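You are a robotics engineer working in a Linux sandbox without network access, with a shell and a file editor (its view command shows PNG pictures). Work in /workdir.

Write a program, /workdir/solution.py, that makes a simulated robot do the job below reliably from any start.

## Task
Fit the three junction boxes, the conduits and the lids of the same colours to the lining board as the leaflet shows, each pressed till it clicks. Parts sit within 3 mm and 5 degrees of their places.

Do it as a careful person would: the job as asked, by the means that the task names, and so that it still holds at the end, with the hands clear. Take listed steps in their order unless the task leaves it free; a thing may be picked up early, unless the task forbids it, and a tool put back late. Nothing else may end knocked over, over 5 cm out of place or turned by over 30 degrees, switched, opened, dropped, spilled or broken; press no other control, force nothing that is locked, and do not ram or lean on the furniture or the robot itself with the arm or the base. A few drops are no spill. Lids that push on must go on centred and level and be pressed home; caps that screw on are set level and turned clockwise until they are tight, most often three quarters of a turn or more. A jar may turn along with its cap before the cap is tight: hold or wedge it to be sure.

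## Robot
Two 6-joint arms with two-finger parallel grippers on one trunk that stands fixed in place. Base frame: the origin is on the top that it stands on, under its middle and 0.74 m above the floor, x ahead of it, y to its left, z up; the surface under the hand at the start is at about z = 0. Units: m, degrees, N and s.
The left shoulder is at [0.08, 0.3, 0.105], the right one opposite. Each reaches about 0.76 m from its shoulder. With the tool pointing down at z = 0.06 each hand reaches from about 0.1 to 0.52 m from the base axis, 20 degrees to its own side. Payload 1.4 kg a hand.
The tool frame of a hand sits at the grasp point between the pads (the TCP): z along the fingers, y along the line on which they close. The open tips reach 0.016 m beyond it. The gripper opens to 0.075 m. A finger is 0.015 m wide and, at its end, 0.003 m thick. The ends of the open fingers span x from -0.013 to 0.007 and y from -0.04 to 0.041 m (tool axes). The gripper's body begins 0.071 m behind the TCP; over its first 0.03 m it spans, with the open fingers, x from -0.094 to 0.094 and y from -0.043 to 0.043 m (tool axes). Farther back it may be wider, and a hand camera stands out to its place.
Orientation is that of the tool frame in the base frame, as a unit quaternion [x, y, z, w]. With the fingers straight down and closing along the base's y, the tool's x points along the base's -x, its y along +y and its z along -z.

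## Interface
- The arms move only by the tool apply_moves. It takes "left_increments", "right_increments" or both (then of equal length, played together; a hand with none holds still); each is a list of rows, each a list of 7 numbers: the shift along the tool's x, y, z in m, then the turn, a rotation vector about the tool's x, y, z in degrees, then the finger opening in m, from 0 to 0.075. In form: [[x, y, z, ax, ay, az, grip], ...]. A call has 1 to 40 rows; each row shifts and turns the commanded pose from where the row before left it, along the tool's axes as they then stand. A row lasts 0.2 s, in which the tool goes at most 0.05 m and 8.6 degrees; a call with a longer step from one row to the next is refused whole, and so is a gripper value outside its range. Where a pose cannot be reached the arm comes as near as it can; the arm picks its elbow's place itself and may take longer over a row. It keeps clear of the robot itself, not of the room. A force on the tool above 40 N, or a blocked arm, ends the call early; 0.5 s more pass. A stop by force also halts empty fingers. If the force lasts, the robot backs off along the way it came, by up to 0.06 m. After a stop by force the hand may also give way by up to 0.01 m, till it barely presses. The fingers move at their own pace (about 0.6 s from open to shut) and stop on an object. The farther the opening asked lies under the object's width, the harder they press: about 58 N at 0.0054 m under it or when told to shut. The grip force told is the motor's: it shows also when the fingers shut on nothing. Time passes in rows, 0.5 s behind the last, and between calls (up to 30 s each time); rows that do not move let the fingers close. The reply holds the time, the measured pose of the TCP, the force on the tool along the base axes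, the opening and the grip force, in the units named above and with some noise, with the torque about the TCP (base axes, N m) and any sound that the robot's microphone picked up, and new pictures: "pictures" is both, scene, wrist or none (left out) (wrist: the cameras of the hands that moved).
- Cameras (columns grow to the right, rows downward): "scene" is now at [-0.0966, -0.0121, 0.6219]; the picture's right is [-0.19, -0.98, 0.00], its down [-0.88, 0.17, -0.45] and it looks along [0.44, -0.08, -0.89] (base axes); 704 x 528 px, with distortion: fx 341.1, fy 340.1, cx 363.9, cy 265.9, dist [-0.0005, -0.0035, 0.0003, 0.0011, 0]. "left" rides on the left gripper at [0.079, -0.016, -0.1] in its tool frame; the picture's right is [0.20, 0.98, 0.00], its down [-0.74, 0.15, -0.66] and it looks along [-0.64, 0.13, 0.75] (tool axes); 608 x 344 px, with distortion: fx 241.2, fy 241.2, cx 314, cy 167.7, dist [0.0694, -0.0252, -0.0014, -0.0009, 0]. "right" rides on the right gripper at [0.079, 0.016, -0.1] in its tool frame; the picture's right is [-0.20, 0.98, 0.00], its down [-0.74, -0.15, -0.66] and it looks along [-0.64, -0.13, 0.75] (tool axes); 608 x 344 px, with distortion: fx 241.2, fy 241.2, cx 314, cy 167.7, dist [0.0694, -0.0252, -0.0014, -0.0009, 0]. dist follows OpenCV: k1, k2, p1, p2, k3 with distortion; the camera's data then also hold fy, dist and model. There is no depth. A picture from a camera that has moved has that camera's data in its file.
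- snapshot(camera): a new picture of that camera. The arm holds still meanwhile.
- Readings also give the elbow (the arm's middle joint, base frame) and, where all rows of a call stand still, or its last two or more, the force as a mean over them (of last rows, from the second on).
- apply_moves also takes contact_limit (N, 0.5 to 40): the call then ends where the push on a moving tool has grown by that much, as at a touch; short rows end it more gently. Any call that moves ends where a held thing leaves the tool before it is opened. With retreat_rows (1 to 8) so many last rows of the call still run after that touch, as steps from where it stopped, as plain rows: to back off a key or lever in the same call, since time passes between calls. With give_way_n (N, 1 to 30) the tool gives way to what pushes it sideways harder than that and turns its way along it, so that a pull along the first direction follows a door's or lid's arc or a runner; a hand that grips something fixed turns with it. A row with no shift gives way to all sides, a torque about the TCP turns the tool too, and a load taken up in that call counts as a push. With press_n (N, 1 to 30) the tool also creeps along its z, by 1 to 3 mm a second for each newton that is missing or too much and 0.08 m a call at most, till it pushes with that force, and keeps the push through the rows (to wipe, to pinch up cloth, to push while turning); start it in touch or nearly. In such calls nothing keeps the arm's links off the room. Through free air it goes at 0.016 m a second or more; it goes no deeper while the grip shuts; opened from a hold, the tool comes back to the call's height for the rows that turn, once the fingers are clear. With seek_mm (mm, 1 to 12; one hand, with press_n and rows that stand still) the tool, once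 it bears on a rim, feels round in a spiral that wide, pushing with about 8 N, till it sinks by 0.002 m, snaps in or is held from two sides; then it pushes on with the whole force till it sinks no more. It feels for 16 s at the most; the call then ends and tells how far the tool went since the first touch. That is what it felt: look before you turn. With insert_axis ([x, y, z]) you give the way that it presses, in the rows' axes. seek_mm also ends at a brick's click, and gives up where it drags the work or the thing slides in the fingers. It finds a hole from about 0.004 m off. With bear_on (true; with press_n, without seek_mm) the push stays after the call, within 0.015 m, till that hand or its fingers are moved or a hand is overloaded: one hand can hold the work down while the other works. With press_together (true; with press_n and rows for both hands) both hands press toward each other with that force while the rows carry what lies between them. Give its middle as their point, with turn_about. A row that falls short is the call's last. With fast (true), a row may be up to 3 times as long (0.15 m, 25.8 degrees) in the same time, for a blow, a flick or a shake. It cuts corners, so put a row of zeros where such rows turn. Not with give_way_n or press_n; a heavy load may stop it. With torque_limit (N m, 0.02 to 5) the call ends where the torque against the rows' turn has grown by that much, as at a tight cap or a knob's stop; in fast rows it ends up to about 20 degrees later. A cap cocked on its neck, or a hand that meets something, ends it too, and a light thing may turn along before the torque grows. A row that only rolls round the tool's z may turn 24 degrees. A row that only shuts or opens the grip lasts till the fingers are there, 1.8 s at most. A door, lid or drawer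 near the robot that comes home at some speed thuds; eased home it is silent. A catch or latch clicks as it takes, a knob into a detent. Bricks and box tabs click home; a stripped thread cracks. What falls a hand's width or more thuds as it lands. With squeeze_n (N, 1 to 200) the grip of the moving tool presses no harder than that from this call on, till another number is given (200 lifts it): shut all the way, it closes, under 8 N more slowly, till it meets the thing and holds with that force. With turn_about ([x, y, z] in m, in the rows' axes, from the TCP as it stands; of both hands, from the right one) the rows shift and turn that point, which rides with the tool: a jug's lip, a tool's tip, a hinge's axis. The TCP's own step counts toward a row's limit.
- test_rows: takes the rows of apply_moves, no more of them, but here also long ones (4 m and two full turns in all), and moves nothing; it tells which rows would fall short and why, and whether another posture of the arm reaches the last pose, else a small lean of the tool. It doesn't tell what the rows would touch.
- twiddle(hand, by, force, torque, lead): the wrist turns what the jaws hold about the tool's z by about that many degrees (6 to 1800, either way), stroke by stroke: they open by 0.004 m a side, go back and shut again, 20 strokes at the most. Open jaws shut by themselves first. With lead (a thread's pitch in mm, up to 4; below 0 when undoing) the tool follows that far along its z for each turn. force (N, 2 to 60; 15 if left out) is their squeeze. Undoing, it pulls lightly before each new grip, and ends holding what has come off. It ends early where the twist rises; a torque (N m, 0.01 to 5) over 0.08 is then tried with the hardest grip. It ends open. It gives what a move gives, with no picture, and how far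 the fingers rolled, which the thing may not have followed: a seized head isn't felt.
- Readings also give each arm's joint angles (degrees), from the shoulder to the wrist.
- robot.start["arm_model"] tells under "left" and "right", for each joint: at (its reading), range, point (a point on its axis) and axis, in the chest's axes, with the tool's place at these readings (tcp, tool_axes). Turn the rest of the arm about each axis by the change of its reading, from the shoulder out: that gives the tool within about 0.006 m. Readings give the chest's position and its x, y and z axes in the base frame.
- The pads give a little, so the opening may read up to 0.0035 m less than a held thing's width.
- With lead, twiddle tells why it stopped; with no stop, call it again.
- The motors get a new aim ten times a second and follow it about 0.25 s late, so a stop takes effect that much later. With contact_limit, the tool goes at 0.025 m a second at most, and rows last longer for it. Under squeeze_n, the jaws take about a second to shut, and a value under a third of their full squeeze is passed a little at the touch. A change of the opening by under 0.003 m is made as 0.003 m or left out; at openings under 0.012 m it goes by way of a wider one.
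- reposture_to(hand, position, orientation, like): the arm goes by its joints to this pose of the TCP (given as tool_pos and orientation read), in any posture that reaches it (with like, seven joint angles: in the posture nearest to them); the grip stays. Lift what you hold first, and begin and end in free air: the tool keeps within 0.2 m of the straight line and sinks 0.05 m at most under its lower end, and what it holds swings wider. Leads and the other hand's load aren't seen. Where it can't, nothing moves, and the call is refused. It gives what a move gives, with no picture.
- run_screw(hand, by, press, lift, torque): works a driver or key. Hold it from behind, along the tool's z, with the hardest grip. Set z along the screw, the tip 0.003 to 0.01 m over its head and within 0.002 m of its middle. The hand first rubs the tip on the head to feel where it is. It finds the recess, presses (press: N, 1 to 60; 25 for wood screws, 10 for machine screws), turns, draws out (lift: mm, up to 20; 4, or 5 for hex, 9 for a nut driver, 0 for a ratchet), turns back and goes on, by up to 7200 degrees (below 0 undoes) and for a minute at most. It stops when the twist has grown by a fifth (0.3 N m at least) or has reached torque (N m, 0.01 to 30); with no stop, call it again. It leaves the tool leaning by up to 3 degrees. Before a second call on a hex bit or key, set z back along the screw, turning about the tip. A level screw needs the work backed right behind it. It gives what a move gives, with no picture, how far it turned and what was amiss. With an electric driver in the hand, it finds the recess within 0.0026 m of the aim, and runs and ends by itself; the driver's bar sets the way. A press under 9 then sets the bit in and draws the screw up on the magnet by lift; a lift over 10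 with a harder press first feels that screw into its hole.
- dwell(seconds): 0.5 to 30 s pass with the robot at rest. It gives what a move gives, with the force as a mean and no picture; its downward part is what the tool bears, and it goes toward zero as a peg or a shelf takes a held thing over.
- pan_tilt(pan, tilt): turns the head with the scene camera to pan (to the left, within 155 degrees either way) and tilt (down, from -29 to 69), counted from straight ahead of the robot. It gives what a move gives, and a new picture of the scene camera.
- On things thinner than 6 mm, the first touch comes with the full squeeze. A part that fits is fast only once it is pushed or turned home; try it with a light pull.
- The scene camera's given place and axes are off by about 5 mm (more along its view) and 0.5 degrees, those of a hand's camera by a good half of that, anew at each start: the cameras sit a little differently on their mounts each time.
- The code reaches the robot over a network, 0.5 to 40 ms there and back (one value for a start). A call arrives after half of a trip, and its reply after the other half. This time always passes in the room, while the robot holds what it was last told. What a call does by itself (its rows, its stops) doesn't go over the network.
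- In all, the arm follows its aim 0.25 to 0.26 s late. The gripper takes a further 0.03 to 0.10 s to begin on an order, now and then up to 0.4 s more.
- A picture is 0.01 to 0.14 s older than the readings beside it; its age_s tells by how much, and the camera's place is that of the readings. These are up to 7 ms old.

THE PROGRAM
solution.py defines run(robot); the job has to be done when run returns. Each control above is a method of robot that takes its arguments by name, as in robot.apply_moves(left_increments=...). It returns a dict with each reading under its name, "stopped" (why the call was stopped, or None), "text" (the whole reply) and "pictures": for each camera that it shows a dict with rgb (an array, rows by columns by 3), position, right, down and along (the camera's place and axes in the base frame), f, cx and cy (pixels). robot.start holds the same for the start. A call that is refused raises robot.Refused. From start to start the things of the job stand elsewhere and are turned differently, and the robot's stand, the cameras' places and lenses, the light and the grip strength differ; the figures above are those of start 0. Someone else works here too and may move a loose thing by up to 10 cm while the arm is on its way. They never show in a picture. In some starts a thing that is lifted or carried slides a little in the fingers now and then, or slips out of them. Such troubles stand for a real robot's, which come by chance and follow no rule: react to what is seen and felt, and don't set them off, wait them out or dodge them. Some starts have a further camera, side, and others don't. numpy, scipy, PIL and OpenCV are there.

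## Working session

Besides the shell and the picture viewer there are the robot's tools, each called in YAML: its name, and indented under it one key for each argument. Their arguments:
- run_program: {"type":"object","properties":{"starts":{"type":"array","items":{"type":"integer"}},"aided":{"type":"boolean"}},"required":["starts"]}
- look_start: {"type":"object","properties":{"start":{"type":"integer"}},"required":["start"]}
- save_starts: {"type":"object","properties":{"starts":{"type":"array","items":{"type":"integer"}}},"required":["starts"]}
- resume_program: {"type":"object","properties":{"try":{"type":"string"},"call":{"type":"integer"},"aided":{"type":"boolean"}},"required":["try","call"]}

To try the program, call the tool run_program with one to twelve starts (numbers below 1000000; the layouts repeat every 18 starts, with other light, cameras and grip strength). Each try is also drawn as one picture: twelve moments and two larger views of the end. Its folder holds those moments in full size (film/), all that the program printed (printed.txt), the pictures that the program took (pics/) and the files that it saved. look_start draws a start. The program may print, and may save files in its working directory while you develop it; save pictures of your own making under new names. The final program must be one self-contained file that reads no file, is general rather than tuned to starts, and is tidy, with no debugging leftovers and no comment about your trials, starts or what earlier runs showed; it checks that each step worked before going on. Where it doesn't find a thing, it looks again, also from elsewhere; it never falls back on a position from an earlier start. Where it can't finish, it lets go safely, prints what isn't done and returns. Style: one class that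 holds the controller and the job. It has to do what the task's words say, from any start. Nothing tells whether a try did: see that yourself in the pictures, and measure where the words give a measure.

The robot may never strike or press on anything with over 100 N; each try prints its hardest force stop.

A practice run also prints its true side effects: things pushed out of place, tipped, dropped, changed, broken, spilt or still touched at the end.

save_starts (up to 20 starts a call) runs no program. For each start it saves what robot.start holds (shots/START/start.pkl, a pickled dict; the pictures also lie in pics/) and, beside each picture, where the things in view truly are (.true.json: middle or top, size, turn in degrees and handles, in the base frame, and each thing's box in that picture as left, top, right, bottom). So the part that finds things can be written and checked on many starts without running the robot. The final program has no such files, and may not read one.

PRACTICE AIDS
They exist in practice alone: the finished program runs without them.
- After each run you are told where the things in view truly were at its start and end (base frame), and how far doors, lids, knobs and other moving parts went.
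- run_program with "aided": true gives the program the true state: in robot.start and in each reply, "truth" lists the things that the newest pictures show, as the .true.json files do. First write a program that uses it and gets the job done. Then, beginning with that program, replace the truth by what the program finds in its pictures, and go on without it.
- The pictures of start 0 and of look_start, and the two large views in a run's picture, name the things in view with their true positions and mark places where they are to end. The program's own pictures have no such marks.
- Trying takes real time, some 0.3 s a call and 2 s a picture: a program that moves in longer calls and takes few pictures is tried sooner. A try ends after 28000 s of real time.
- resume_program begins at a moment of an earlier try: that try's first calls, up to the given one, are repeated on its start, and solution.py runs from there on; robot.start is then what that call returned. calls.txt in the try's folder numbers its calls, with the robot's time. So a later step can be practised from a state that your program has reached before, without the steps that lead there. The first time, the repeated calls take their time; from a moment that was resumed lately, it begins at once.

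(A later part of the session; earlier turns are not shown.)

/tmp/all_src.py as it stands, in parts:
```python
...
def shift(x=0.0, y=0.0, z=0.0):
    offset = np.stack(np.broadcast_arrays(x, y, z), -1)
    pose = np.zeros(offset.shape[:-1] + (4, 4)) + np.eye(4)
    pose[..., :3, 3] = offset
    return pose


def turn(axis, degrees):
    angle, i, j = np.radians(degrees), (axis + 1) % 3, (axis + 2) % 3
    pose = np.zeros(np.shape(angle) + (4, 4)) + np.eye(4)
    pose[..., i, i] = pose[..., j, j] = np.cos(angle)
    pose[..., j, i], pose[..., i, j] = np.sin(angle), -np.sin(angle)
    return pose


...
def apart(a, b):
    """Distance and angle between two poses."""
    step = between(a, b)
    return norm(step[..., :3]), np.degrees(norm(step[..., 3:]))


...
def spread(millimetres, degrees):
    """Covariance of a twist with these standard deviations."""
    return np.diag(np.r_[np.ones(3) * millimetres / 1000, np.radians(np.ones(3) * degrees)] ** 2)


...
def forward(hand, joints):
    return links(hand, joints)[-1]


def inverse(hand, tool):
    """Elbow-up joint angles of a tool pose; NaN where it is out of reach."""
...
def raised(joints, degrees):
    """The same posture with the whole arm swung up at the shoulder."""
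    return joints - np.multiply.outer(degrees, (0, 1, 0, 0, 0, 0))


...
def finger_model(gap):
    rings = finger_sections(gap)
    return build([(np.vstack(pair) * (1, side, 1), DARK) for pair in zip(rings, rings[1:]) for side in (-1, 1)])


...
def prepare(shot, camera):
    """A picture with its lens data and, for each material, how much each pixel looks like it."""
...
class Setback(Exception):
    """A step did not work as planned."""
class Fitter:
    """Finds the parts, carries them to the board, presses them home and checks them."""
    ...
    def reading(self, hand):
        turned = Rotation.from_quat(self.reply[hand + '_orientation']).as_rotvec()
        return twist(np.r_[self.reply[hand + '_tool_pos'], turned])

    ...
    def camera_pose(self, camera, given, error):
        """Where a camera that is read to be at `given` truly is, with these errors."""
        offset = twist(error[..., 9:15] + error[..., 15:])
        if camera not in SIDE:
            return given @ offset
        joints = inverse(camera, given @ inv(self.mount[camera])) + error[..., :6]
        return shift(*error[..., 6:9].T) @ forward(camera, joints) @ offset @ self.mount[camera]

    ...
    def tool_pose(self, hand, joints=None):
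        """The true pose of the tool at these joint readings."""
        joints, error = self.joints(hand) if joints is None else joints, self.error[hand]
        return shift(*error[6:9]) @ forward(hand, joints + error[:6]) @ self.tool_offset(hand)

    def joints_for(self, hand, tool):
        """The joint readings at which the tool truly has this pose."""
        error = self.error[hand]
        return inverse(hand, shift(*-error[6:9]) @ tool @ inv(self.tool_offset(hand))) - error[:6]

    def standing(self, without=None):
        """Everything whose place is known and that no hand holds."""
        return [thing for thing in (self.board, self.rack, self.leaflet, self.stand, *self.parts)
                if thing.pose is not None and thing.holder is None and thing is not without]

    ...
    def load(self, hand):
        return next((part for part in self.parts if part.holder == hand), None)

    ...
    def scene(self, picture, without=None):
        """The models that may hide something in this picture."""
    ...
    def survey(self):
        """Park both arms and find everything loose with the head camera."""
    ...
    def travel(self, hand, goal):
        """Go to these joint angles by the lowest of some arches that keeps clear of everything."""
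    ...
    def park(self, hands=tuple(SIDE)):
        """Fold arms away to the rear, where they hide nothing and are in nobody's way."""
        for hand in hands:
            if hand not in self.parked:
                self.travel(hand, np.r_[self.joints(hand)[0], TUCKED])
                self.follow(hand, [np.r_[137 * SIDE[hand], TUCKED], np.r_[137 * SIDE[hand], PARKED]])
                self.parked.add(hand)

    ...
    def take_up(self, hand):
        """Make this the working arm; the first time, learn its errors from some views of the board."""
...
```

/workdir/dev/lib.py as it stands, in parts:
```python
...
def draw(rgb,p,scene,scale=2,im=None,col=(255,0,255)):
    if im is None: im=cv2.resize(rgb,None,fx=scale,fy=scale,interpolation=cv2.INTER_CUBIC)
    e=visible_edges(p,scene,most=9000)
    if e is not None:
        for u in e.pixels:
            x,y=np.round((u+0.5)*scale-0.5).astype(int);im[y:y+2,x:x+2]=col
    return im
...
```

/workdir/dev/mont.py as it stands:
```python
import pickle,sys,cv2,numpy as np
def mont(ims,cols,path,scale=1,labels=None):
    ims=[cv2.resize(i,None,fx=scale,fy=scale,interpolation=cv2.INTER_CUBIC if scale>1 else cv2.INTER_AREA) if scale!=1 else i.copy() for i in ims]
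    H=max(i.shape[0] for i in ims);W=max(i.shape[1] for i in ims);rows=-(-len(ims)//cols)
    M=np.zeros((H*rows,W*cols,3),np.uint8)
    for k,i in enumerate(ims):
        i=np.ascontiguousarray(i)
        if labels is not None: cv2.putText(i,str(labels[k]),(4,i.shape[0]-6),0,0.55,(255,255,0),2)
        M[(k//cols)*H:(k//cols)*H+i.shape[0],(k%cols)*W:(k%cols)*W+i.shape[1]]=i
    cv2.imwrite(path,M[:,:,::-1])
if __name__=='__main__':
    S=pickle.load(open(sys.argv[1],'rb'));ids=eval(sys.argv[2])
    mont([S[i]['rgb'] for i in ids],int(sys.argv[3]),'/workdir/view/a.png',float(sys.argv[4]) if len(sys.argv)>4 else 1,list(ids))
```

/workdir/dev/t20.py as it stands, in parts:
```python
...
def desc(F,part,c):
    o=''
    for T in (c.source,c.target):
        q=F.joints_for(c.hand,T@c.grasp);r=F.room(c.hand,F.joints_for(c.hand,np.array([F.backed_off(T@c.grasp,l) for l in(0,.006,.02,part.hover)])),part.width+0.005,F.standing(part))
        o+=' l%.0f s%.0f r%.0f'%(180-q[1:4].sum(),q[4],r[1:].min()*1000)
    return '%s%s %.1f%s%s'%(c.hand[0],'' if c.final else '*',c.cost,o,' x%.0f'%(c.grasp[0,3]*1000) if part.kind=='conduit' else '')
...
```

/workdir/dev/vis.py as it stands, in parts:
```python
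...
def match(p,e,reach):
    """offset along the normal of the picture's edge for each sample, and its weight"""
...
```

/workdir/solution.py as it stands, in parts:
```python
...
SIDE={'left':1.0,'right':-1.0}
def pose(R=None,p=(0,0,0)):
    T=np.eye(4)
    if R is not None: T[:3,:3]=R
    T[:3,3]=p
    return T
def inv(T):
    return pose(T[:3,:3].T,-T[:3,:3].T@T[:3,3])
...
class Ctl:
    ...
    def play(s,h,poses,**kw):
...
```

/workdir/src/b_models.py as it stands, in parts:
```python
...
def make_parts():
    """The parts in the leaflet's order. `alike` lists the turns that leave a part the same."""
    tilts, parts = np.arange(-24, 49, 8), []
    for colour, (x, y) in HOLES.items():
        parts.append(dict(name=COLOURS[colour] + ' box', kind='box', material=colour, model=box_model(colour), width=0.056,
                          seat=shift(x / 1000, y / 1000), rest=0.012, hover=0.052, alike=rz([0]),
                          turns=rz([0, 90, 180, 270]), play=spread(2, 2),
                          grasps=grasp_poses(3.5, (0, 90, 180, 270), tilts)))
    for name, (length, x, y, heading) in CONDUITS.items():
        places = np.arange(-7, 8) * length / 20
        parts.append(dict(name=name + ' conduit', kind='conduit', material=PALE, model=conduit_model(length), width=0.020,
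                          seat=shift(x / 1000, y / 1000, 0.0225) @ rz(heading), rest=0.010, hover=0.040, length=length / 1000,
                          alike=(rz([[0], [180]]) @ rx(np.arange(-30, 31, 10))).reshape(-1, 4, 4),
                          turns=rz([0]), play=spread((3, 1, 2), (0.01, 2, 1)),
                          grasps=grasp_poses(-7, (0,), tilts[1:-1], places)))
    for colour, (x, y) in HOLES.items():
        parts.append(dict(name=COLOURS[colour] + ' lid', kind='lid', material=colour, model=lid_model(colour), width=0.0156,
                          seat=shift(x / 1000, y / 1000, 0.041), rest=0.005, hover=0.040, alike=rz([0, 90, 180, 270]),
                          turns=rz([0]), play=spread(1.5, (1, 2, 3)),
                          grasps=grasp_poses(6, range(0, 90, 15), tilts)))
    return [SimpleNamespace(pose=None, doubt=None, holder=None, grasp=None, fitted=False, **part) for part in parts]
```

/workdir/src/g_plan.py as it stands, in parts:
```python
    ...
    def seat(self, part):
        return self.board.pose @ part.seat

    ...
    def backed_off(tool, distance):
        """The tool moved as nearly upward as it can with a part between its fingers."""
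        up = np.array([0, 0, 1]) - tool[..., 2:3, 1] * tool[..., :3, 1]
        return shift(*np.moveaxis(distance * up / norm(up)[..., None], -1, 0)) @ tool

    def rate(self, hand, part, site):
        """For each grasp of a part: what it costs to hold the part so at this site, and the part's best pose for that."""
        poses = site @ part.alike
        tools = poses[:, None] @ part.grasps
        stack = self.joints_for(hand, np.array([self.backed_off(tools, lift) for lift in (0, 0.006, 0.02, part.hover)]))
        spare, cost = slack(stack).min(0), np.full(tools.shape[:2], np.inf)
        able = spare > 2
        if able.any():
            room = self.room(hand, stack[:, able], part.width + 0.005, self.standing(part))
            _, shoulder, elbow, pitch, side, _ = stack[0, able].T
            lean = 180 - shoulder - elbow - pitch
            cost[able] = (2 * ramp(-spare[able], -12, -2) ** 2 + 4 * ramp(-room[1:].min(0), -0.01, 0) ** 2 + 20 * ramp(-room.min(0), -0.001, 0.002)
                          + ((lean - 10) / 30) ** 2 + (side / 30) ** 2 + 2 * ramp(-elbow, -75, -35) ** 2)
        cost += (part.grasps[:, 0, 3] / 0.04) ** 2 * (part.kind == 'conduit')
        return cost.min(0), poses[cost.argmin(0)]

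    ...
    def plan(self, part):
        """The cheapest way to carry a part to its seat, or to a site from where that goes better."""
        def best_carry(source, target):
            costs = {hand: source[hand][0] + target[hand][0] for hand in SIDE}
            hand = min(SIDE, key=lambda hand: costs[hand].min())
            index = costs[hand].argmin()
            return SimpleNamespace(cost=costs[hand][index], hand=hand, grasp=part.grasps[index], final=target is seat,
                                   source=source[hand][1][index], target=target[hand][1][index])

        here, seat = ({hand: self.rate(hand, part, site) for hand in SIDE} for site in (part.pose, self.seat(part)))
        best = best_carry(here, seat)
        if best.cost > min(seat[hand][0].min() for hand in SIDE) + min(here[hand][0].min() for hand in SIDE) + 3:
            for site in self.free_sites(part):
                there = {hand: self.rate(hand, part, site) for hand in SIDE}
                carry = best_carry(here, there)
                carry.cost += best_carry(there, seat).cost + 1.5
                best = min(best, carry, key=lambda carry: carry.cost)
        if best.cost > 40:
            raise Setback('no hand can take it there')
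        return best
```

```bash
cd /workdir; python3 - <<'E'
p='src/g_plan.py';s=open(p).read()
s=s.replace('''and the part's best pose for that."""
        poses = site @ part.alike
        tools = poses[:, None] @ part.grasps''','''and which of its like turns is best."""
        tools = site @ part.alike[:, None] @ part.grasps''')
s=s.replace("return cost.min(0), poses[cost.argmin(0)]","return SimpleNamespace(site=site, cost=cost.min(0), turn=part.alike[cost.argmin(0)])")
a=s.index('        def best_carry');b=s.index('        here, seat =')
s=s[:a]+'''        def best_carry(source, target):
            costs = {hand: source[hand].cost + target[hand].cost for hand in SIDE}
            hand = min(SIDE, key=lambda hand: costs[hand].min())
            index = costs[hand].argmin()
            return SimpleNamespace(cost=costs[hand][index], hand=hand, grasp=part.grasps[index], turn=source[hand].turn[index],
                                   target=target[hand].site @ target[hand].turn[index], final=target is seat)

'''+s[b:]
s=s.replace("seat[hand][0].min()","seat[hand].cost.min()").replace("here[hand][0].min()","here[hand].cost.min()")
open(p,'w').write(s)
p='src/b_models.py';s=open(p).read()
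s=s.replace("rest=0.012, hover=0.052,","rest=0.012, hover=0.052, entry=0.012,").replace("rest=0.010, hover=0.040,","rest=0.010, hover=0.040, entry=0.018,").replace("rest=0.005, hover=0.040,","rest=0.005, hover=0.040, entry=0.005,")
open(p,'w').write(s)
p='dev/t20.py';s=open(p).read()
s=s.replace("(c.source,c.target)","(part.pose@c.turn,c.target)")
open(p,'w').write(s)
E
cat > src/h_handle.py <<'E'
    # ------------------------------------------------------------ handling

    def inspect(self, hand, part):
        """Look at a loose part with the hand's camera."""
        return self.sight(self.take_picture(hand), part, part.turns)

    def opening_for(self, hand, part, tool):
        """An opening that leaves the fingers as far from the part as from its neighbours."""
        joints = self.joints_for(hand, np.array([self.backed_off(tool, lift) for lift in (0.006, 0.02, part.hover)]))
        room = self.room(hand, joints, part.width, self.standing(part)).min()
        return part.width + np.clip(room, 0.005, 0.018)

    def fetch(self, part):
        """Pick a part up; returns the plan for carrying it."""
        carry = self.plan(part)
        for _ in range(4):
            hand, expected = carry.hand, part.pose @ carry.turn @ carry.grasp
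            self.take_up(hand)
            self.opening[hand] = WIDEST
            self.travel(hand, raised(self.joints_for(hand, self.backed_off(expected, part.hover)), 6))
            if not self.inspect(hand, part):
                raise Setback('it is not where it was seen')
            carry = self.plan(part)
            if carry.hand == hand:
                break
        tool = part.pose @ carry.turn @ carry.grasp
        self.opening[hand] = self.opening_for(hand, part, tool)
        self.travel(hand, self.joints_for(hand, self.backed_off(tool, part.hover)))
        if not self.inspect(hand, part):
            raise Setback('it is not where it was seen')
        tool = part.pose @ carry.turn @ carry.grasp
        self.settle(hand, self.backed_off(tool, part.hover))
        if not self.glide(hand, tool, contact_limit=8):
            raise Setback('the fingers met something')
        self.set_fingers(hand, 0)
        if abs(self.reply[hand + '_finger_gap'] - part.width + 0.001) > 0.004:
            raise Setback('the fingers missed it')
        part.holder, part.grasp = hand, inv(part.pose @ carry.turn) @ self.tool_pose(hand)
        self.glide(hand, shift(z=0.8 * part.hover) @ self.tool_pose(hand))
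        return carry

    def line_up(self, hand, part, pose):
        """Bring a held part exactly to a pose over the board, looking at both."""
        for _ in range(4):
            picture = self.take_picture(hand)
            if not self.sight_load(picture, part):
                raise Setback('it is not seen in the hand')
            self.sight(picture, self.board)
            distance, angle = apart(self.tool_pose(hand) @ inv(part.grasp), pose)
            if distance < 0.0008 and angle < 0.5:
                return
            self.settle(hand, pose @ part.grasp)

    def press(self, hand, force, rows=3, **options):
        """Push straight down; True if something clicked."""
        clicks = self.clicks
        self.play(hand, [self.aim[hand]] * rows, press_n=force, insert_axis=(-self.tool_pose(hand)[2, :3]).tolist(), **options)
        self.aim[hand] = self.reading(hand)
        return self.clicks > clicks

    def let_go(self, hand, part):
        tool = self.tool_pose(hand)
        part.holder, part.pose = None, tool @ inv(part.grasp)
        self.set_fingers(hand, self.opening_for(hand, part, tool))
        self.glide(hand, self.backed_off(self.tool_pose(hand), part.hover))

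    def set_down(self, hand, part, site):
        self.travel(hand, self.joints_for(hand, shift(z=0.03) @ site @ part.grasp))
        if not self.sight_load(self.take_picture(hand), part):
            raise Setback('it is not seen in the hand')
        self.settle(hand, shift(z=0.012) @ site @ part.grasp)
        self.glide(hand, shift(z=-0.004) @ site @ part.grasp, 0.004, contact_limit=5)
        self.let_go(hand, part)
        part.pose = site

    def insert(self, hand, part, seat):
        self.travel(hand, self.joints_for(hand, shift(z=0.8 * part.hover) @ seat @ part.grasp))
        self.line_up(hand, part, shift(z=part.entry + 0.008) @ seat)
        self.glide(hand, seat @ part.grasp, 0.003, contact_limit=6)
        clicked = self.press(hand, 25, seek_mm=4)
        self.let_go(hand, part)
        return clicked

    def fit(self, part):
        for _ in range(4):
            carry = self.fetch(part)
            if carry.final:
                self.insert(carry.hand, part, carry.target)
                self.check(carry.hand, part)
                return
            self.set_down(carry.hand, part, carry.target)

    def check(self, hand, part):
        picture = self.take_picture(hand)
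        self.sight(picture, self.board)
        part.doubt = spread(3, 3)
        self.sight(picture, part)
        part.fitted = True

E
cat > dev/z_dev.py <<'E'

# ---- dev logging
import pickle,time
np.set_printoptions(precision=2,suppress=True,linewidth=200)
_log=open('log.txt','w');T0=time.time()
def log(*a): print(*a,file=_log,flush=True)
def xyz(T): return np.r_[T[:3,3]*1000,Rotation.from_matrix(T[:3,:3]).as_euler('xyz',degrees=True)].round(1)
class Spy:
    def __init__(s,r): s.r=r;s.start=r.start;s.n=0;s.shot=None;s.np=0
    def __getattr__(s,k):
        def f(**kw):
            s.n+=1;r=getattr(s.r,k)(**kw)
            if k=='snapshot': s.shot=r['pictures'][kw['camera']];s.truth=r.get('truth');s.np+=1
            else:
                ex={a:b for a,b in r.items() if a not in s.start and a!='truth' and 'joints allow' not in a and 'mean' not in a}
                if ex or r['stopped']: log('   #%d'%s.n,k,{a:b for a,b in kw.items() if 'incr' not in a and a!='pictures'},'STOP' if r['stopped'] else '',r['stopped'] or '',ex)
            return r
        return f
class Dev(Fitter):
    shots=[]
    def take_picture(s,camera):
        p=super().take_picture(camera);p.id=len(s.shots)
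        s.shots.append(dict(shot={k:v for k,v in s.robot.shot.items() if k!='rgb'},jpg=cv2.imencode('.png',s.robot.shot['rgb'])[1],camera=camera,call=s.robot.n,truth=s.robot.truth,state=s.state(),notes=[]))
        return p
    def state(s):
        import copy
        return copy.deepcopy(dict(things={t.name:{k:v for k,v in vars(t).items() if k in('pose','doubt','holder','grasp','fitted')} for t in [s.board,s.rack,s.leaflet]+s.parts},
            me={k:getattr(s,k) for k in('error','doubt','last_place','mount','fingers','calibrated','parked','opening','aim')},reply={k:v for k,v in s.reply.items() if k not in('pictures','truth')}))
    def sight(s,p,t,*a,**k):
        before=t.pose;c=p.pose;LAST.clear();r=super().sight(p,t,*a,**k)
        f=max(LAST,key=lambda f:f.fit) if LAST else None
        log('  pic%d #%d sight'%(p.id,s.robot.n),t.name,r,'fit',[round(x.fit,2) for x in LAST],f and f.count,'moved',xyz(inv(before)@t.pose),'cam',xyz(inv(c)@p.pose))
        s.shots[p.id]['notes'].append((t.name,f and f.pose,r));return r
    def sight_load(s,p,t):
        g=t.grasp;LAST.clear();r=super().sight_load(p,t)
        f=LAST[-1];log('  pic%d load'%p.id,r,'fit %.2f'%f.fit,f.count,'moved',xyz(g@inv(t.grasp)));s.shots[p.id]['notes'].append((t.name,f.pose,r));return r
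    def sight_fingers(s,p):
        LAST.clear();super().sight_fingers(p);f=LAST[-1];log('  pic%d fingers fit %.2f'%(p.id,f.fit),f.count,xyz(s.mount[p.camera]@s.fingers[p.camera].pose));s.shots[p.id]['notes'].append(('fingers',f.pose,True))
    def settle(s,h,T,*a,**k):
        n=s.robot.n;super().settle(h,T,*a,**k);log('  settle',s.robot.n-n,'err',xyz(shift(*(s.tool_pose(h)-T)[:3,3]))[:3],'%.2f'%apart(s.tool_pose(h),T)[1])
    def glide(s,h,T,*a,**k):
        r=super().glide(h,T,*a,**k);log('  #%d glide'%s.robot.n,r,'err',xyz(shift(*(s.tool_pose(h)-T)[:3,3]))[:3],'%.2f'%apart(s.tool_pose(h),T)[1],'F',s.reply[h+'_force']);return r
    def press(s,h,*a,**k):
        r=super().press(h,*a,**k);p=s.load(h)
        log('  #%d press'%s.robot.n,a,k,r,p and xyz(inv(s.seat(p))@s.tool_pose(h)@inv(p.grasp)),'F',s.reply[h+'_force']);return r
    def set_fingers(s,h,o):
        super().set_fingers(h,o);log('  #%d fingers'%s.robot.n,round(o,4),s.reply[h+'_finger_gap'],s.reply[h+'_grip_force'])
    def plan(s,p):
        t=time.time();c=super().plan(p);q=s.joints_for(c.hand,p.pose@c.turn@c.grasp)
        log(' plan',p.name,c.hand,'final' if c.final else 'stage %s'%xyz(c.target),'cost %.1f'%c.cost,'q',q.round(0),'->',s.joints_for(c.hand,c.target@c.grasp).round(0),'%.1fs'%(time.time()-t));return c
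    def check(s,h,p):
        r=super().check(h,p);log(' CHECK',p.name,r,xyz(inv(s.seat(p))@p.pose),'t',s.reply['t'],'real %.0f'%(time.time()-T0));return r
    def save(s): pickle.dump(s.shots,open('shots.pkl','wb'))
LAST=[];_track=track
def track(*a,**k):
    r=_track(*a,**k);LAST.append(r);return r
E
cat > dev/r1.py <<'E'
def run(robot):
    F=Dev(Spy(robot))
    try:
        F.survey()
        for part in F.parts[:3]: F.fit(part)
        for part in F.parts[3:6]:
            c=F.plan(part);h=c.hand;F.take_up(h);F.opening[h]=WIDEST
            q=F.joints_for(h,F.backed_off(part.pose@c.turn@c.grasp,part.hover))
            for d in (14,6): F.travel(h,raised(q,d));F.take_picture(h)
        F.park()
    except Setback as e: log('SETBACK',e);print('SETBACK',e)
    finally: F.save()
E
cat > mk <<'E'
#!/bin/bash
cd /workdir; cat src/[a-y]_*.py dev/z_dev.py dev/$1.py > solution.py; python3 -m py_compile solution.py
E
chmod +x mk; ./mk r1
```

```text
(no output)
```

run_program:
  starts: [19,31]
  aided: true

```text
start 19: the program ran to its end; ended at 129 s after 50 calls; force stops 0; side effects: none; picture: runs/012_start19/film.png
truly, at the start (base frame, m): junction box middle [0.284, -0.375, 0.027], turned -162.0 degrees; box lid middle [0.15, -0.426, 0.014], turned -17.0 degrees; junction box middle [0.549, -0.406, 0.027], turned -130.0 degrees; box lid middle [0.198, -0.556, 0.014], turned -36.0 degrees; junction box middle [0.41, -0.445, 0.027], turned 3.0 degrees; box lid middle [0.312, -0.6, 0.014], turned -82.0 degrees; long conduit middle [0.36, 0.306, 0.022], turned 0.0 degrees; medium conduit middle [0.36, 0.244, 0.022], turned 0.0 degrees; short conduit middle [0.433, 0.145, 0.012], turned 144.0 degrees; insulating tape middle [0.71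, 0.4, 0.01], turned -90.0 degrees; leaflet middle [0.614, -0.051, 0.133], turned -99.0 degrees
truly, at the end (base frame, m): junction box middle [0.255, 0.03, 0.057], turned -90.0 degrees; box lid middle [0.15, -0.426, 0.014], turned -17.0 degrees; junction box middle [0.549, -0.406, 0.027], turned -130.0 degrees; box lid middle [0.198, -0.556, 0.014], turned -36.0 degrees; junction box middle [0.41, -0.445, 0.027], turned 3.0 degrees; box lid middle [0.312, -0.6, 0.014], turned -82.0 degrees; long conduit middle [0.36, 0.306, 0.022], turned 0.0 degrees; medium conduit middle [0.36, 0.244, 0.022], turned 0.0 degrees; short conduit middle [0.433, 0.145, 0.012], turned 144.0 degrees; leaflet middle [0.614, -0.051, 0.133], turned -99.0 degrees; leaflet middle [0.906, -0.16, 0.183], turned 90.0 degrees
SETBACK the fingers met something

start 31: the program ran to its end; ended at 137 s after 53 calls; force stops 0; side effects: none; picture: runs/012_start31/film.png
truly, at the start (base frame, m): junction box middle [0.084, -0.105, 0.027], turned -104.0 degrees; box lid middle [0.445, -0.261, 0.014], turned 119.0 degrees; junction box middle [0.526, -0.447, 0.027], turned -168.0 degrees; box lid middle [0.332, -0.317, 0.014], turned 149.0 degrees; junction box middle [0.229, -0.233, 0.027], turned -74.0 degrees; box lid middle [0.204, -0.37, 0.014], turned 36.0 degrees; long conduit middle [0.3, 0.51, 0.01], turned -4.0 degrees; medium conduit middle [0.36, 0.394, 0.022], turned 0.0 degrees; short conduit middle [0.473, 0.349, 0.01], turned -92.0 degrees; leaflet middle [0.603, 0.088, 0.133], turned -90.0 degrees; insulating tape middle [0.71, 0.55, 0.01], turned -90.0 degrees
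truly, at the end (base frame, m): junction box middle [0.255, 0.18, 0.057], turned -90.0 degrees; box lid middle [0.445, -0.261, 0.014], turned 119.0 degrees; junction box middle [0.526, -0.447, 0.027], turned -168.0 degrees; box lid middle [0.332, -0.317, 0.014], turned 149.0 degrees; junction box middle [0.229, -0.233, 0.027], turned -74.0 degrees; box lid middle [0.204, -0.37, 0.014], turned 36.0 degrees; long conduit middle [0.3, 0.51, 0.01], turned -4.0 degrees; medium conduit middle [0.36, 0.394, 0.022], turned 0.0 degrees; short conduit middle [0.473, 0.349, 0.01], turned -92.0 degrees
SETBACK it is not where it was seen
```

```bash
cd /workdir; cat runs/012_start19/log.txt | cut -c1-260; echo; cat runs/012_start31/log.txt | cut -c1-260 | tail -32
```

```text
  pic2 #13 sight board True fit [np.float64(0.79)] 492 moved [ 1.4  1.7  0.  -0.   0.   0.1] cam [ 0.2  0.5  1.3 -0.1  0.   0. ]
  pic0 #13 sight board True fit [np.float64(0.78)] 509 moved [-0. -0.  0. -0.  0.  0.] cam [ 0.5 -0.3  3.2  0.   0.   0. ]
  pic1 #13 sight board True fit [np.float64(0.73)] 503 moved [ 0. -0.  0.  0. -0.  0.] cam [ 0.8  2.7  3.   0.1 -0.  -0.2]
  pic2 #13 sight board True fit [np.float64(0.78)] 495 moved [ 0.  0.  0. -0.  0.  0.] cam [ 0.8  2.1  1.7  0.2 -0.1 -0.3]
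  pic0 #13 sight rack True fit [np.float64(0.54)] 781 moved [-2.8  1.2  0.  -0.  -0.   0.3] cam [ 0.6  2.8 -0.2  0.1 -0.1 -0.3]
  pic1 #13 sight orange box True fit [np.float64(0.71), np.float64(0.77), np.float64(0.69), np.float64(0.87)] 340 moved [  1.1  -1.2   0.    0.    0.  -90.3] cam [ 0.4 -0.3  0.  -0.  -0.   0. ]
  pic1 #13 sight blue box True fit [np.float64(0.69), np.float64(0.63), np.float64(0.76), np.float64(0.83)] 367 moved [ -0.1  -1.6   0.    0.    0.  -88.2] cam [-0.  -0.2  0.  -0.   0.  -0. ]
  pic1 #13 sight green box True fit [np.float64(0.75), np.float64(0.84), np.float64(0.77), np.float64(0.68)] 377 moved [ 0.4  0.  -0.  -0.   0.  91.1] cam [ 0.  0. -0.  0. -0.  0.]
  pic1 #13 sight orange lid False fit [np.float64(1.0)] 16 moved [0. 0. 0. 0. 0. 0.] cam [-0.  0.  0.  0.  0.  0.]
  pic1 #13 sight blue lid True fit [np.float64(0.94)] 126 moved [-0.3  0.8 -0.   0.  -0.   1. ] cam [-0.   0.1 -0.   0.   0.  -0. ]
  pic1 #13 sight green lid True fit [np.float64(0.93)] 126 moved [ 0.3  0.  -0.   0.   0.  -1.3] cam [-0.  0.  0.  0.  0. -0.]
 plan orange box right final cost 0.1 q [-15.  -3. 128.  48.   5.  34.] -> [61. 28. 84. 61.  4. 29.] 0.1s
  pic3 fingers fit 0.41 125 [-0.9  0.4  0.6  0.   0.  -0. ]
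  pic3 #16 sight board True fit [np.float64(0.79)] 470 moved [-0. -0. -0.  0. -0. -0.] cam [-4.4  5.8 -2.4  1.5 -0.2 -4.3]
  pic4 fingers fit 0.43 124 [-0.9  0.3  0.9  0.1  0.  -0. ]
  pic4 #18 sight board True fit [np.float64(0.76)] 466 moved [-0. -0.  0.  0. -0. -0.] cam [1.  0.9 1.1 0.1 0.3 0. ]
  pic5 fingers fit 0.45 124 [-1.   0.3  1.1  0.1  0.  -0.1]
  pic5 #20 sight board True fit [np.float64(0.75)] 470 moved [ 0. -0. -0.  0.  0.  0.] cam [ 2.  -1.1 -1.2 -0.4 -0.3 -0.2]
  pic6 #22 sight orange box True fit [np.float64(0.88), np.float64(0.7), np.float64(0.73), np.float64(0.78)] 351 moved [ 2.8 -1.6  0.  -0.  -0.  -2.1] cam [ 0.6 -0.5  0.7 -0.   0.1  0.1]
 plan orange box right final cost 0.1 q [-23.  -4. 130.  47.  -3. -52.] -> [ 57.  26.  87.  60.  -3. -60.] 0.1s
  pic7 #24 sight orange box True fit [np.float64(0.85), np.float64(0.67), np.float64(0.72), np.float64(0.58)] 334 moved [ 6.1 -5.2 -0.  -0.  -0.   0.3] cam [ 0.9 -1.1 -2.3  0.2 -0.  -0. ]
  settle 2 err [-0.4  0.3  0.6] 0.13
  #27 glide True err [-1.1 -1.  -0.8] 0.12 F [-0.6, 0.7, 0.9]
  #28 fingers 0 0.0553 53.1
  #29 glide True err [0.1 0.  1.1] 0.36 F [0.0, 0.5, -1.7]
  pic8 load True fit 0.75 297 moved [-1.5 -1.6 -0.5 -0.6 -0.8 -0.1]
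  pic8 #31 sight board True fit [np.float64(0.7)] 358 moved [-0. -0.  0.  0.  0.  0.] cam [ 1.6 -0.6 -0.  -0.1 -0.   0. ]
  settle 3 err [ 0.5  0.1 -1.1] 0.12
  pic9 load True fit 0.75 306 moved [-0.1 -0.   0.1 -0.1 -0.  -0. ]
  pic9 #35 sight board True fit [np.float64(0.7)] 316 moved [ 0. -0.  0.  0.  0. -0.] cam [ 0.3 -0.5  0.1 -0.   0.  -0.1]
  settle 1 err [ 0.8 -0.1  0.4] 0.12
  pic10 load True fit 0.76 306 moved [-0.  -0.1  0.1 -0.2 -0.  -0.1]
  pic10 #37 sight board True fit [np.float64(0.66)] 318 moved [ 0. -0.  0.  0.  0. -0.] cam [ 0.2 -0.5 -0.3 -0.   0.  -0. ]
   #38 apply_moves {'contact_limit': 6} STOP stopped in row 2 (right hand): the force on the tool changed by as much as was asked; the commanded pose now lies on the row's line, as far along as the tool got {'stopped in row 2 (right hand)': "the force on the t
  #38 glide False err [-1.4 -0.6 16.9] 0.34 F [-0.3, -0.5, -1.3]
   #39 apply_moves {'press_n': 25, 'insert_axis': [0.12589697362181163, -0.009738463980668277, 0.9919955213367474], 'seek_mm': 4}   {'the right tool went since the first touch': [-0.0005, -0.0005, 0.0007]}
  #39 press (25,) {'seek_mm': 4} False [-2.   1.6  1.8  1.4 -1.9  0.1] F [-0.3, -4.9, 8.4]
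  #40 fingers 0.0652 0.0652 0.1
  #41 glide True err [ -0.7   0.8 -15.6] 1.16 F [-1.7, -3.6, -2.2]
  pic11 #42 sight board True fit [np.float64(0.69)] 360 moved [-0.  0. -0.  0. -0.  0.] cam [-0.1  0.5  0.7 -0.1 -0.1 -0. ]
  pic11 #42 sight orange box True fit [np.float64(0.88)] 343 moved [ 1.9 -1.2  0.3 -1.1  1.9 -0.2] cam [-0. -0. -0. -0.  0. -0.]
 CHECK orange box None [-0.1  0.4  2.1  0.2  0.1 -0. ] t 110.6 real 126
 plan blue box right final cost 0.5 q [-13.  47.  59.  57.  -4. -27.] -> [ 20. -21. 136.  47.  -2. -22.] 0.1s
  pic12 #44 sight blue box True fit [np.float64(0.9), np.float64(0.69), np.float64(0.58), np.float64(0.75)] 403 moved [ 8.6 -4.9  0.  -0.  -0.  -1.7] cam [ 0.6 -0.2 -0.7  0.1  0.   0. ]
 plan blue box right final cost 0.6 q [-13.  41.  72.  44.  -8. -28.] -> [ 23. -29. 142.  43.  -6. -24.] 0.1s
  pic13 #46 sight blue box True fit [np.float64(0.8), np.float64(0.57), np.float64(0.47), np.float64(0.66)] 361 moved [ 0.5  0.5  0.1 -0.   0.  -0. ] cam [-0.2 -0.7  0.4  0.   0.   0.1]
  settle 3 err [ 0.1 -0.9  1.2] 0.20
   #50 apply_moves {'contact_limit': 8} STOP stopped in row 2 (right hand): the force on the tool changed by as much as was asked; the commanded pose now lies on the row's line, as far along as the tool got {'stopped in row 2 (right hand)': "the force on the t
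  #50 glide False err [ 0.  -0.3 47.1] 0.05 F [-3.4, 0.4, -1.6]
SETBACK the fingers met something

  settle 1 err [ 0.9 -0.6  0.1] 0.11
  #26 glide True err [ 0.1 -0.1  0.7] 0.20 F [-0.8, 0.0, 1.6]
  #27 fingers 0 0.0551 49.7
  #28 glide True err [ 0.   1.9 -2.8] 0.78 F [0.2, 0.7, -2.2]
  pic8 load True fit 0.77 327 moved [ 0.8  1.5 -0.5 -0.9  0.1 -0.2]
  pic8 #30 sight board True fit [np.float64(0.57)] 246 moved [-0.  0. -0. -0.  0. -0.] cam [-0.2  0.4  0.8 -0.1  0.1  0.1]
  settle 2 err [ 0.6 -0.1  0.3] 0.20
  pic9 load True fit 0.84 319 moved [-0.   0.1 -0.   0.1 -0.  -0. ]
  pic9 #33 sight board True fit [np.float64(0.5)] 214 moved [-0. -0. -0. -0.  0.  0.] cam [-0.   0.  -0.1 -0.   0.1  0.1]
  settle 1 err [-0.2  0.3  0.2] 0.18
  pic10 load True fit 0.84 320 moved [ 0.1 -0.1 -0.  -0.  -0.1  0.1]
  pic10 #35 sight board True fit [np.float64(0.55)] 200 moved [ 0.  0. -0. -0. -0. -0.] cam [-0.2  0.3  0.2  0.   0.  -0. ]
   #36 apply_moves {'contact_limit': 6} STOP stopped in row 7 (left hand): the force on the tool changed by as much as was asked; the commanded pose now lies on the row's line, as far along as the tool got {'stopped in row 7 (left hand)': "the force on the too
  #36 glide False err [ 0.8 -0.7  2.4] 0.08 F [-1.0, 0.4, 1.1]
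   #37 apply_moves {'press_n': 25, 'insert_axis': [0.26497740922291657, -0.0020292669738261326, 0.9642524849213817], 'seek_mm': 4}   {'the left tool went since the first touch': [-0.0002, 0.0004, -0.0004]}
  #37 press (25,) {'seek_mm': 4} False [ 1.3 -0.8  1.6 -1.1 -0.8  0.1] F [-2.5, 2.3, 10.8]
  #38 fingers 0.0679 0.0681 0.0
  #39 glide True err [ -4.    2.  -12.3] 2.79 F [-1.1, 1.3, -2.3]
  pic11 #40 sight board True fit [np.float64(0.52)] 263 moved [-0.  0. -0. -0.  0.  0.] cam [ 0.3  0.1  0.2 -0.   0.1  0.1]
  pic11 #40 sight orange box True fit [np.float64(0.9)] 327 moved [-1.1  0.2  1.7  2.1 -1.8  0.1] cam [ 0.  -0.1  0.  -0.  -0.   0. ]
 CHECK orange box None [ 0.2 -0.6  3.3  0.9 -2.6  0.3] t 105.7 real 120
 plan blue box right final cost 2.0 q [-10.  44.  66.  59. -30. -68.] -> [ 59.  -5. 126.  41. -27. -54.] 0.1s
  pic12 fingers fit 0.42 122 [ 0.8 -1.1 -0.5 -0.  -0.   0. ]
  pic12 #45 sight board True fit [np.float64(0.7)] 410 moved [-0. -0. -0.  0. -0. -0.] cam [-4.9 -0.6  5.4  3.7  1.3  0.7]
  pic13 fingers fit 0.50 122 [ 0.9 -1.2 -1.2 -0.1  0.   0. ]
  pic13 #47 sight board True fit [np.float64(0.72)] 351 moved [ 0. -0.  0. -0. -0. -0.] cam [ 2.5 -1.3  0.2 -0.   0.4  0.2]
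  pic14 fingers fit 0.52 124 [ 0.9 -1.2 -1.4 -0.1  0.   0. ]
  pic14 #49 sight board True fit [np.float64(0.66)] 367 moved [-0.  0.  0.  0.  0. -0.] cam [-0.3  0.6  0.8  0.1 -0.2 -0.6]
  pic15 #51 sight blue box True fit [np.float64(0.52), np.float64(0.43), np.float64(0.35), np.float64(0.47)] 282 moved [ 4.7 -8.4 -0.  -0.   0.   0.1] cam [ 4.  -1.4 -2.  -0.1  0.1  0.2]
 plan blue box right final cost 1.4 q [-13.  42.  65.  59. -24. -67.] -> [ 57.  -3. 121.  44. -21. -55.] 0.1s
  pic16 #53 sight blue box False fit [np.float64(0.38), np.float64(0.32), np.float64(0.29), np.float64(0.36)] 392 moved [0. 0. 0. 0. 0. 0.] cam [ 0. -0.  0. -0.  0.  0.]
SETBACK it is not where it was seen
```

```bash
cd /workdir; sed -n 34,44p runs/012_start31/calls.txt | cut -c1-250; cat >> dev/z_dev.py <<'E'
def restore(F,path,pic):
    st=pickle.load(open('/workdir/runs/'+path+'/shots.pkl','rb'))[pic]['state']
    for t in [F.board,F.rack,F.leaflet]+F.parts: vars(t).update(st['things'][t.name])
    vars(F).update(st['me'])
E
cat > dev/r2.py <<'E'
def run(robot):
    st=pickle.load(open('/workdir/shots/13/start.pkl','rb'))
    S=Spy(robot);S.start=st;F=Dev(S);restore(F,'012_start31',10);F.reply=robot.start
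    h='left';part=F.parts[0]
    def show(tag):
        r=F.reply;log(tag,'t',r['t'],'part',xyz(inv(F.seat(part))@F.tool_pose(h)@inv(part.grasp)),'F',r[h+'_force'],'T',r[h+'_torque'],'dq',inverse(h,F.aim[h])-F.joints(h))
    F.glide(h,F.seat(part)@part.grasp,0.003,contact_limit=6);show('touch')
    base=F.aim[h].copy()
    for d in range(5,65,5):
        F.play(h,[shift(z=-d/1000)@base]*4);show('d%d'%d)
        if F.clicks or F.reply['stopped']: log(F.reply['text']);break
    for d in range(d-10,-15,-10):
        F.play(h,[shift(z=-d/1000)@base]*4);show('d%d'%d)
    F.let_go(h,part);F.check(h,part);F.save()
E
./mk r2
```

```text
34 82.5 s apply_moves
35 82.5 s snapshot
36 85.3 s apply_moves
37 102.6 s apply_moves
38 103.9 s apply_moves
39 105.7 s apply_moves
40 105.7 s snapshot
41 109.2 s apply_moves
42 116.5 s apply_moves
43 124.5 s apply_moves
44 126.0 s apply_moves
```

resume_program:
  try: "012_start31"
  call: 35
  aided: true

```text
start 31: the program ran to its end; ended at 108 s after 20 calls; force stops 1, the hardest at 43 N; side effects: none; picture: runs/013_start31/film.png
truly, at the start (base frame, m): junction box middle [0.084, -0.105, 0.027], turned -104.0 degrees; box lid middle [0.445, -0.261, 0.014], turned 119.0 degrees; junction box middle [0.526, -0.447, 0.027], turned -168.0 degrees; box lid middle [0.332, -0.317, 0.014], turned 149.0 degrees; junction box middle [0.229, -0.233, 0.027], turned -74.0 degrees; box lid middle [0.204, -0.37, 0.014], turned 36.0 degrees; long conduit middle [0.3, 0.51, 0.01], turned -4.0 degrees; medium conduit middle [0.36, 0.394, 0.022], turned 0.0 degrees; short conduit middle [0.473, 0.349, 0.01], turned -92.0 degrees; leaflet middle [0.603, 0.088, 0.133], turned -90.0 degrees; insulating tape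 middle [0.71, 0.55, 0.01], turned -90.0 degrees
truly, at the end (base frame, m): junction box middle [0.255, 0.18, 0.056], turned -90.0 degrees; box lid middle [0.445, -0.261, 0.014], turned 119.0 degrees; junction box middle [0.526, -0.447, 0.027], turned -168.0 degrees; box lid middle [0.332, -0.317, 0.014], turned 149.0 degrees; junction box middle [0.229, -0.233, 0.027], turned -74.0 degrees; box lid middle [0.204, -0.37, 0.014], turned 36.0 degrees; long conduit middle [0.3, 0.51, 0.01], turned -4.0 degrees; medium conduit middle [0.36, 0.394, 0.022], turned 0.0 degrees; short conduit middle [0.473, 0.349, 0.01], turned -92.0 degrees; leaflet middle [0.603, 0.088, 0.133], turned -90.0 degrees
```

```bash
cd /workdir; cut -c1-400 runs/013_start31/log.txt
```

```text
   #1 apply_moves {'contact_limit': 6} STOP stopped in row 7 (left hand): the force on the tool changed by as much as was asked; the commanded pose now lies on the row's line, as far along as the tool got {'stopped in row 7 (left hand)': "the force on the tool changed by as much as was asked; the commanded pose now lies on the row's line, as far along as the tool got"}
  #1 glide False err [ 0.7 -0.3  2.3] 0.19 F [1.1, 0.6, 1.4]
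touch t 85.1 part [ 0.8 -0.3  2.3 -0.  -0.2 -0.1] F [1.1, 0.6, 1.4] T [-0.05, 0.04, 0.01] dq [0. 0. 0. 0. 0. 0.]
d5 t 86.4 part [ 0.9 -0.5  2.2  0.  -0.3 -0. ] F [-0.7, 0.8, 3.6] T [-0.08, 0.07, -0.03] dq [ 0.11  0.27  0.92 -1.14 -0.12 -0.11]
d10 t 87.7 part [ 1.1 -0.6  1.9 -0.  -0.3 -0. ] F [0.5, 1.3, 8.1] T [-0.15, 0.14, -0.01] dq [ 0.09  0.58  1.75 -2.17 -0.09 -0.11]
d15 t 89.0 part [ 1.3 -0.7  1.4 -0.  -0.5 -0. ] F [1.3, 1.8, 13.9] T [-0.2, 0.13, -0.09] dq [ 0.15  0.99  2.45 -3.12 -0.17 -0.18]
d20 t 90.3 part [ 1.3 -0.6  1.3 -0.1 -0.6  0. ] F [1.5, 2.5, 15.6] T [-0.23, 0.19, -0.05] dq [ 0.12  1.43  3.23 -4.23 -0.14 -0.16]
   #6 apply_moves {}   {'heard': 'snap'}
d25 t 91.6 part [ 1.6 -0.3 -0.2 -0.2 -0.5  0.2] F [2.8, 2.7, 22.3] T [-0.3, 1.01, -0.3] dq [-0.09  1.66  3.88 -5.16 -0.01 -0.19]
d30 t 92.9 part [ 0.6  0.5 -1.  -0.1 -0.4  0.2] F [2.6, 2.5, 25.4] T [-0.29, 1.1, -0.26] dq [-0.12  2.18  4.46 -6.37 -0.04 -0.15]
d35 t 94.2 part [-0.2  1.  -3.3  0.  -0.2  0.2] F [1.2, 1.6, 27.0] T [-0.05, 0.88, -0.25] dq [-0.08  2.46  4.88 -7.3  -0.1  -0.17]
d40 t 95.5 part [-0.3  0.9 -4.1 -0.1 -0.2  0.2] F [1.9, 1.7, 30.8] T [0.02, 0.95, -0.28] dq [-0.19  2.96  5.49 -8.34  0.04 -0.07]
d45 t 96.8 part [-0.2  0.8 -4.3 -0.2 -0.5  0.2] F [1.2, 3.0, 36.3] T [0.01, 1.11, -0.43] dq [-0.12  3.67  6.04 -9.34 -0.01 -0.17]
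   #11 apply_moves {} STOP stopped in row 2 (left hand): the force on the tool passed its limit at 43 N (the readings are from after the stop); the commanded pose is now the measured one {'stops so far': '1, the hardest at 43 N', 'stopped in row 2 (left hand)': 'the force on the tool passed its limit at 43 N (the readings are from after the stop); the commanded pose is now the measured one'}
d50 t 97.6 part [ 1.3  0.1 -0.1 -0.8 -1.2  0.3] F [1.2, 1.0, 2.1] T [0.02, 0.85, -0.13] dq [0. 0. 0. 0. 0. 0.]
t: 97.6
left_tool_pos: [0.2552, 0.1933, 0.0634]
left_orientation: [0.697, 0.707, -0.097, 0.075]
left_force: [1.2, 1.0, 2.1]
left_torque: [0.02, 0.85, -0.13]
left_finger_gap: 0.0554
left_grip_force: 49.9
left_joint angles: [28.6, -9.6, 0.0, 126.3, 58.0, 77.0, -60.0]
left_elbow: [0.0391, 0.312, 0.3649]
right_tool_pos: [-0.2708, -0.6087, 0.142]
right_orientation: [0.92, 0.362, -0.142, 0.053]
right_force: [-0.1, 0.0, -0.2]
right_torque: [-0.03, 0.03, -0.03]
right_finger_gap: 0.075
right_grip_force: 0.0
right_joint angles: [-136.9, 37.3, 0.0, 50.5, 74.8, 90.3, 0.1]
right_elbow: [-0.0712, -0.4232, 0.3149]
left joints allow a turn about the tool's z of: [50.0, -190.0]
chest position: [-0.0002, 0.0, 0.1051]
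chest axes: [[1.0, 0.0, 0.0], [0.0, 1.0, 0.0], [0.0, 0.0, 1.0]]
head pan, tilt: [0.0, 55.0]
stops so far: 1, the hardest at 43 N
stopped in row 2 (left hand): the force on the tool passed its limit at 43 N (the readings are from after the stop); the commanded pose is now the measured one
   #12 apply_moves {}   {'stops so far': '1, the hardest at 43 N'}
d40 t 98.9 part [-0.2  0.8 -4.3 -0.3 -0.7  0.3] F [0.5, 3.9, 33.9] T [-0.21, 0.9, -0.26] dq [-0.06  3.46  4.98 -7.78 -0.12 -0.26]
   #13 apply_moves {}   {'stops so far': '1, the hardest at 43 N'}
d30 t 100.2 part [ 1.5 -0.1 -2.7 -0.5 -1.   0.2] F [-1.0, 3.0, 24.6] T [-0.17, 0.52, -0.14] dq [-0.13  2.57  3.68 -5.29 -0.01 -0.15]
   #14 apply_moves {}   {'stops so far': '1, the hardest at 43 N'}
d20 t 101.5 part [ 1.5 -0.3 -1.8 -0.7 -1.1  0.2] F [-2.6, 4.6, 17.6] T [-0.44, 0.47, -0.11] dq [-0.14  2.08  1.93 -2.83  0.05 -0.16]
   #15 apply_moves {}   {'stops so far': '1, the hardest at 43 N'}
d10 t 102.8 part [ 1.6 -0.4 -0.4 -0.7 -1.3  0.3] F [-5.1, 4.3, 8.6] T [-0.29, -0.49, 0.01] dq [-0.08  1.61  0.28 -0.55 -0.03 -0.24]
   #16 apply_moves {}   {'stops so far': '1, the hardest at 43 N'}
d0 t 104.1 part [ 1.3 -0.2 -0.4 -0.4 -0.9  0.3] F [-6.2, 2.0, 0.6] T [-0.22, -0.82, 0.17] dq [-0.06  0.65 -1.22  1.45 -0.06 -0.29]
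   #17 apply_moves {}   {'stops so far': '1, the hardest at 43 N'}
d-10 t 105.4 part [ 0.1  0.8 -0.   0.  -0.2  0.2] F [-5.7, 1.9, -7.8] T [-0.25, -0.79, 0.22] dq [-0.04 -0.29 -2.62  2.97 -0.16 -0.21]
   #18 apply_moves {}   {'stops so far': '1, the hardest at 43 N'}
  #18 fingers 0.0666 0.0662 0.2
   #19 apply_moves {}   {'stops so far': '1, the hardest at 43 N'}
  #19 glide True err [-0.8  0.3 -3.2] 0.61 F [-0.3, 0.9, -1.8]
  pic0 #20 sight board True fit [np.float64(0.57)] 305 moved [-0. -0.  0. -0.  0. -0.] cam [ 0.2 -0.1 -0.2  0.   0.2 -0. ]
  pic0 #20 sight orange box True fit [np.float64(0.92)] 333 moved [ 0.1 -1.7  0.8 -0.9  0.8 -0.3] cam [-0. -0. -0.  0.  0.  0.]
 CHECK orange box None [ 0.2 -1.   0.7 -0.9  0.6 -0.1] t 108.4 real 104
```

```bash
cd /workdir/dev; cat > ov.py <<'E'
from lib import *
import types
def loadrun(run): return pickle.load(open(glob.glob(f'/workdir/runs/{run}')[0]+'/shots.pkl','rb'))
_F=None
def rebuild(S,i,cls=None):
    global _F
    s=S[i];st=s['state']
    if _F is None: _F=Fitter(SimpleNamespace(start=pickle.load(open('/workdir/shots/0/start.pkl','rb'))))
    import copy;st=copy.deepcopy(st);F=_F
    for t in [F.board,F.rack,F.leaflet]+F.parts: vars(t).update(st['things'][t.name])
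    vars(F).update(st['me']);F.reply=st['reply']
    rgb=cv2.imdecode(s['jpg'],1);p=prepare(dict(s['shot'],rgb=rgb),s['camera']);p.pose=F.camera_pose(p.camera,p.given,F.error[p.camera]);p.rgb=rgb
    return F,p
def named(F,n): return next(t for t in [F.board,F.rack,F.leaflet]+F.parts if t.name==n)
def overlay(S,i,scale=2):
    F,p=rebuild(S,i);im=cv2.resize(p.rgb,None,fx=scale,fy=scale,interpolation=cv2.INTER_CUBIC)
    for name,T,ok in S[i]['notes']:
        if T is None: continue
        if name=='fingers': sc=[(finger_model(round(1000*F.reply[p.camera+'_finger_gap'])),T)]
        else: t=named(F,name);sc=[(t.model,T)]+F.scene(p,t)
        draw(p.rgb,p,sc,scale,im,(255,0,255) if ok else (255,255,0))
    return im
if __name__=='__main__':
    S=loadrun(sys.argv[1]);ids=eval(sys.argv[2]);sc=float(sys.argv[4]) if len(sys.argv)>4 else 1.5
    mont([overlay(S,i,sc) for i in ids],int(sys.argv[3]),'/workdir/view/a.png',1,list(ids))
E
OMP_NUM_THREADS=1 python3 ov.py 012_start31 '[14,15,16,10]' 2 1.5
cat > t21.py <<'E'
from lib import *
import re
q=np.array([-28.6,-9.6,126.3,58.0,-13,-60.]);T=forward('left',q)
J=np.array([np.r_[(forward('left',q+d)-T)[:3,3],Rotation.from_matrix((forward('left',q+d)@inv(T))[:3,:3]).as_rotvec()] for d in np.eye(6)*1e-3])/np.radians(1e-3)
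X=[];Y=[]
for l in open('../runs/013_start31/log.txt'):
    m=re.match(r'd.* F (\[.*?\]) T (\[.*?\]) dq \[(.*)\]',l)
    if m and not l.startswith('d50'): X.append(-J@np.r_[eval(m[1]),eval(m[2])]);Y.append(list(map(float,m[3].split())))
X=np.array(X);Y=np.array(Y);print(np.c_[X,Y].round(2))
for j in range(6): print(j,np.polyfit(np.radians(Y[:,j]),X[:,j],1))
E
python3 t21.py
```

```text
[[-0.05  0.66  0.56 -0.27  0.04 -0.02  0.11  0.27  0.92 -1.14 -0.12 -0.11]
 [-0.3   1.58  1.89 -0.09 -0.03 -0.01  0.09  0.58  1.75 -2.17 -0.09 -0.11]
 [-0.4   2.81  3.49  0.06 -0.13  0.1   0.15  0.99  2.45 -3.12 -0.17 -0.18]
 [-0.6   3.11  3.83 -0.02 -0.2   0.05  0.12  1.43  3.23 -4.23 -0.14 -0.16]
 [-0.53  3.82  5.11 -0.44  0.14  0.15 -0.09  1.66  3.88 -5.16 -0.01 -0.19]
 [-0.51  4.36  5.76 -0.54  0.22  0.08 -0.12  2.18  4.46 -6.37 -0.04 -0.15]
 [-0.19  4.73  5.99 -0.66  0.16  0.05 -0.08  2.46  4.88 -7.3  -0.1  -0.17]
 [-0.25  5.43  7.01 -0.61  0.06  0.08 -0.19  2.96  5.49 -8.34  0.04 -0.07]
 [-0.28  6.36  7.85 -1.05  0.02  0.15 -0.12  3.67  6.04 -9.34 -0.01 -0.17]
 [-0.55  6.12  7.24 -1.02  0.02  0.02 -0.06  3.46  4.98 -7.78 -0.12 -0.26]
 [-0.34  4.51  4.99 -0.93  0.05 -0.06 -0.13  2.57  3.68 -5.29 -0.01 -0.15]
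 [-0.51  3.17  2.78 -1.29  0.15 -0.13 -0.14  2.08  1.93 -2.83  0.05 -0.16]
 [-0.3   2.04  0.71 -1.03 -0.21 -0.12 -0.08  1.61  0.28 -0.55 -0.03 -0.24]
 [ 0.1   0.68 -0.96 -0.75 -0.01 -0.23 -0.06  0.65 -1.22  1.45 -0.06 -0.29]
 [ 0.02 -1.01 -2.9  -0.64  0.   -0.26 -0.04 -0.29 -2.62  2.97 -0.16 -0.21]]
0 [ 2.6588 -0.3112]
1 [101.0724   0.1335]
2 [71.8125  0.2043]
3 [ 1.0132 -0.5485]
4 [44.2235  0.0697]
5 [56.0624  0.1611]
```

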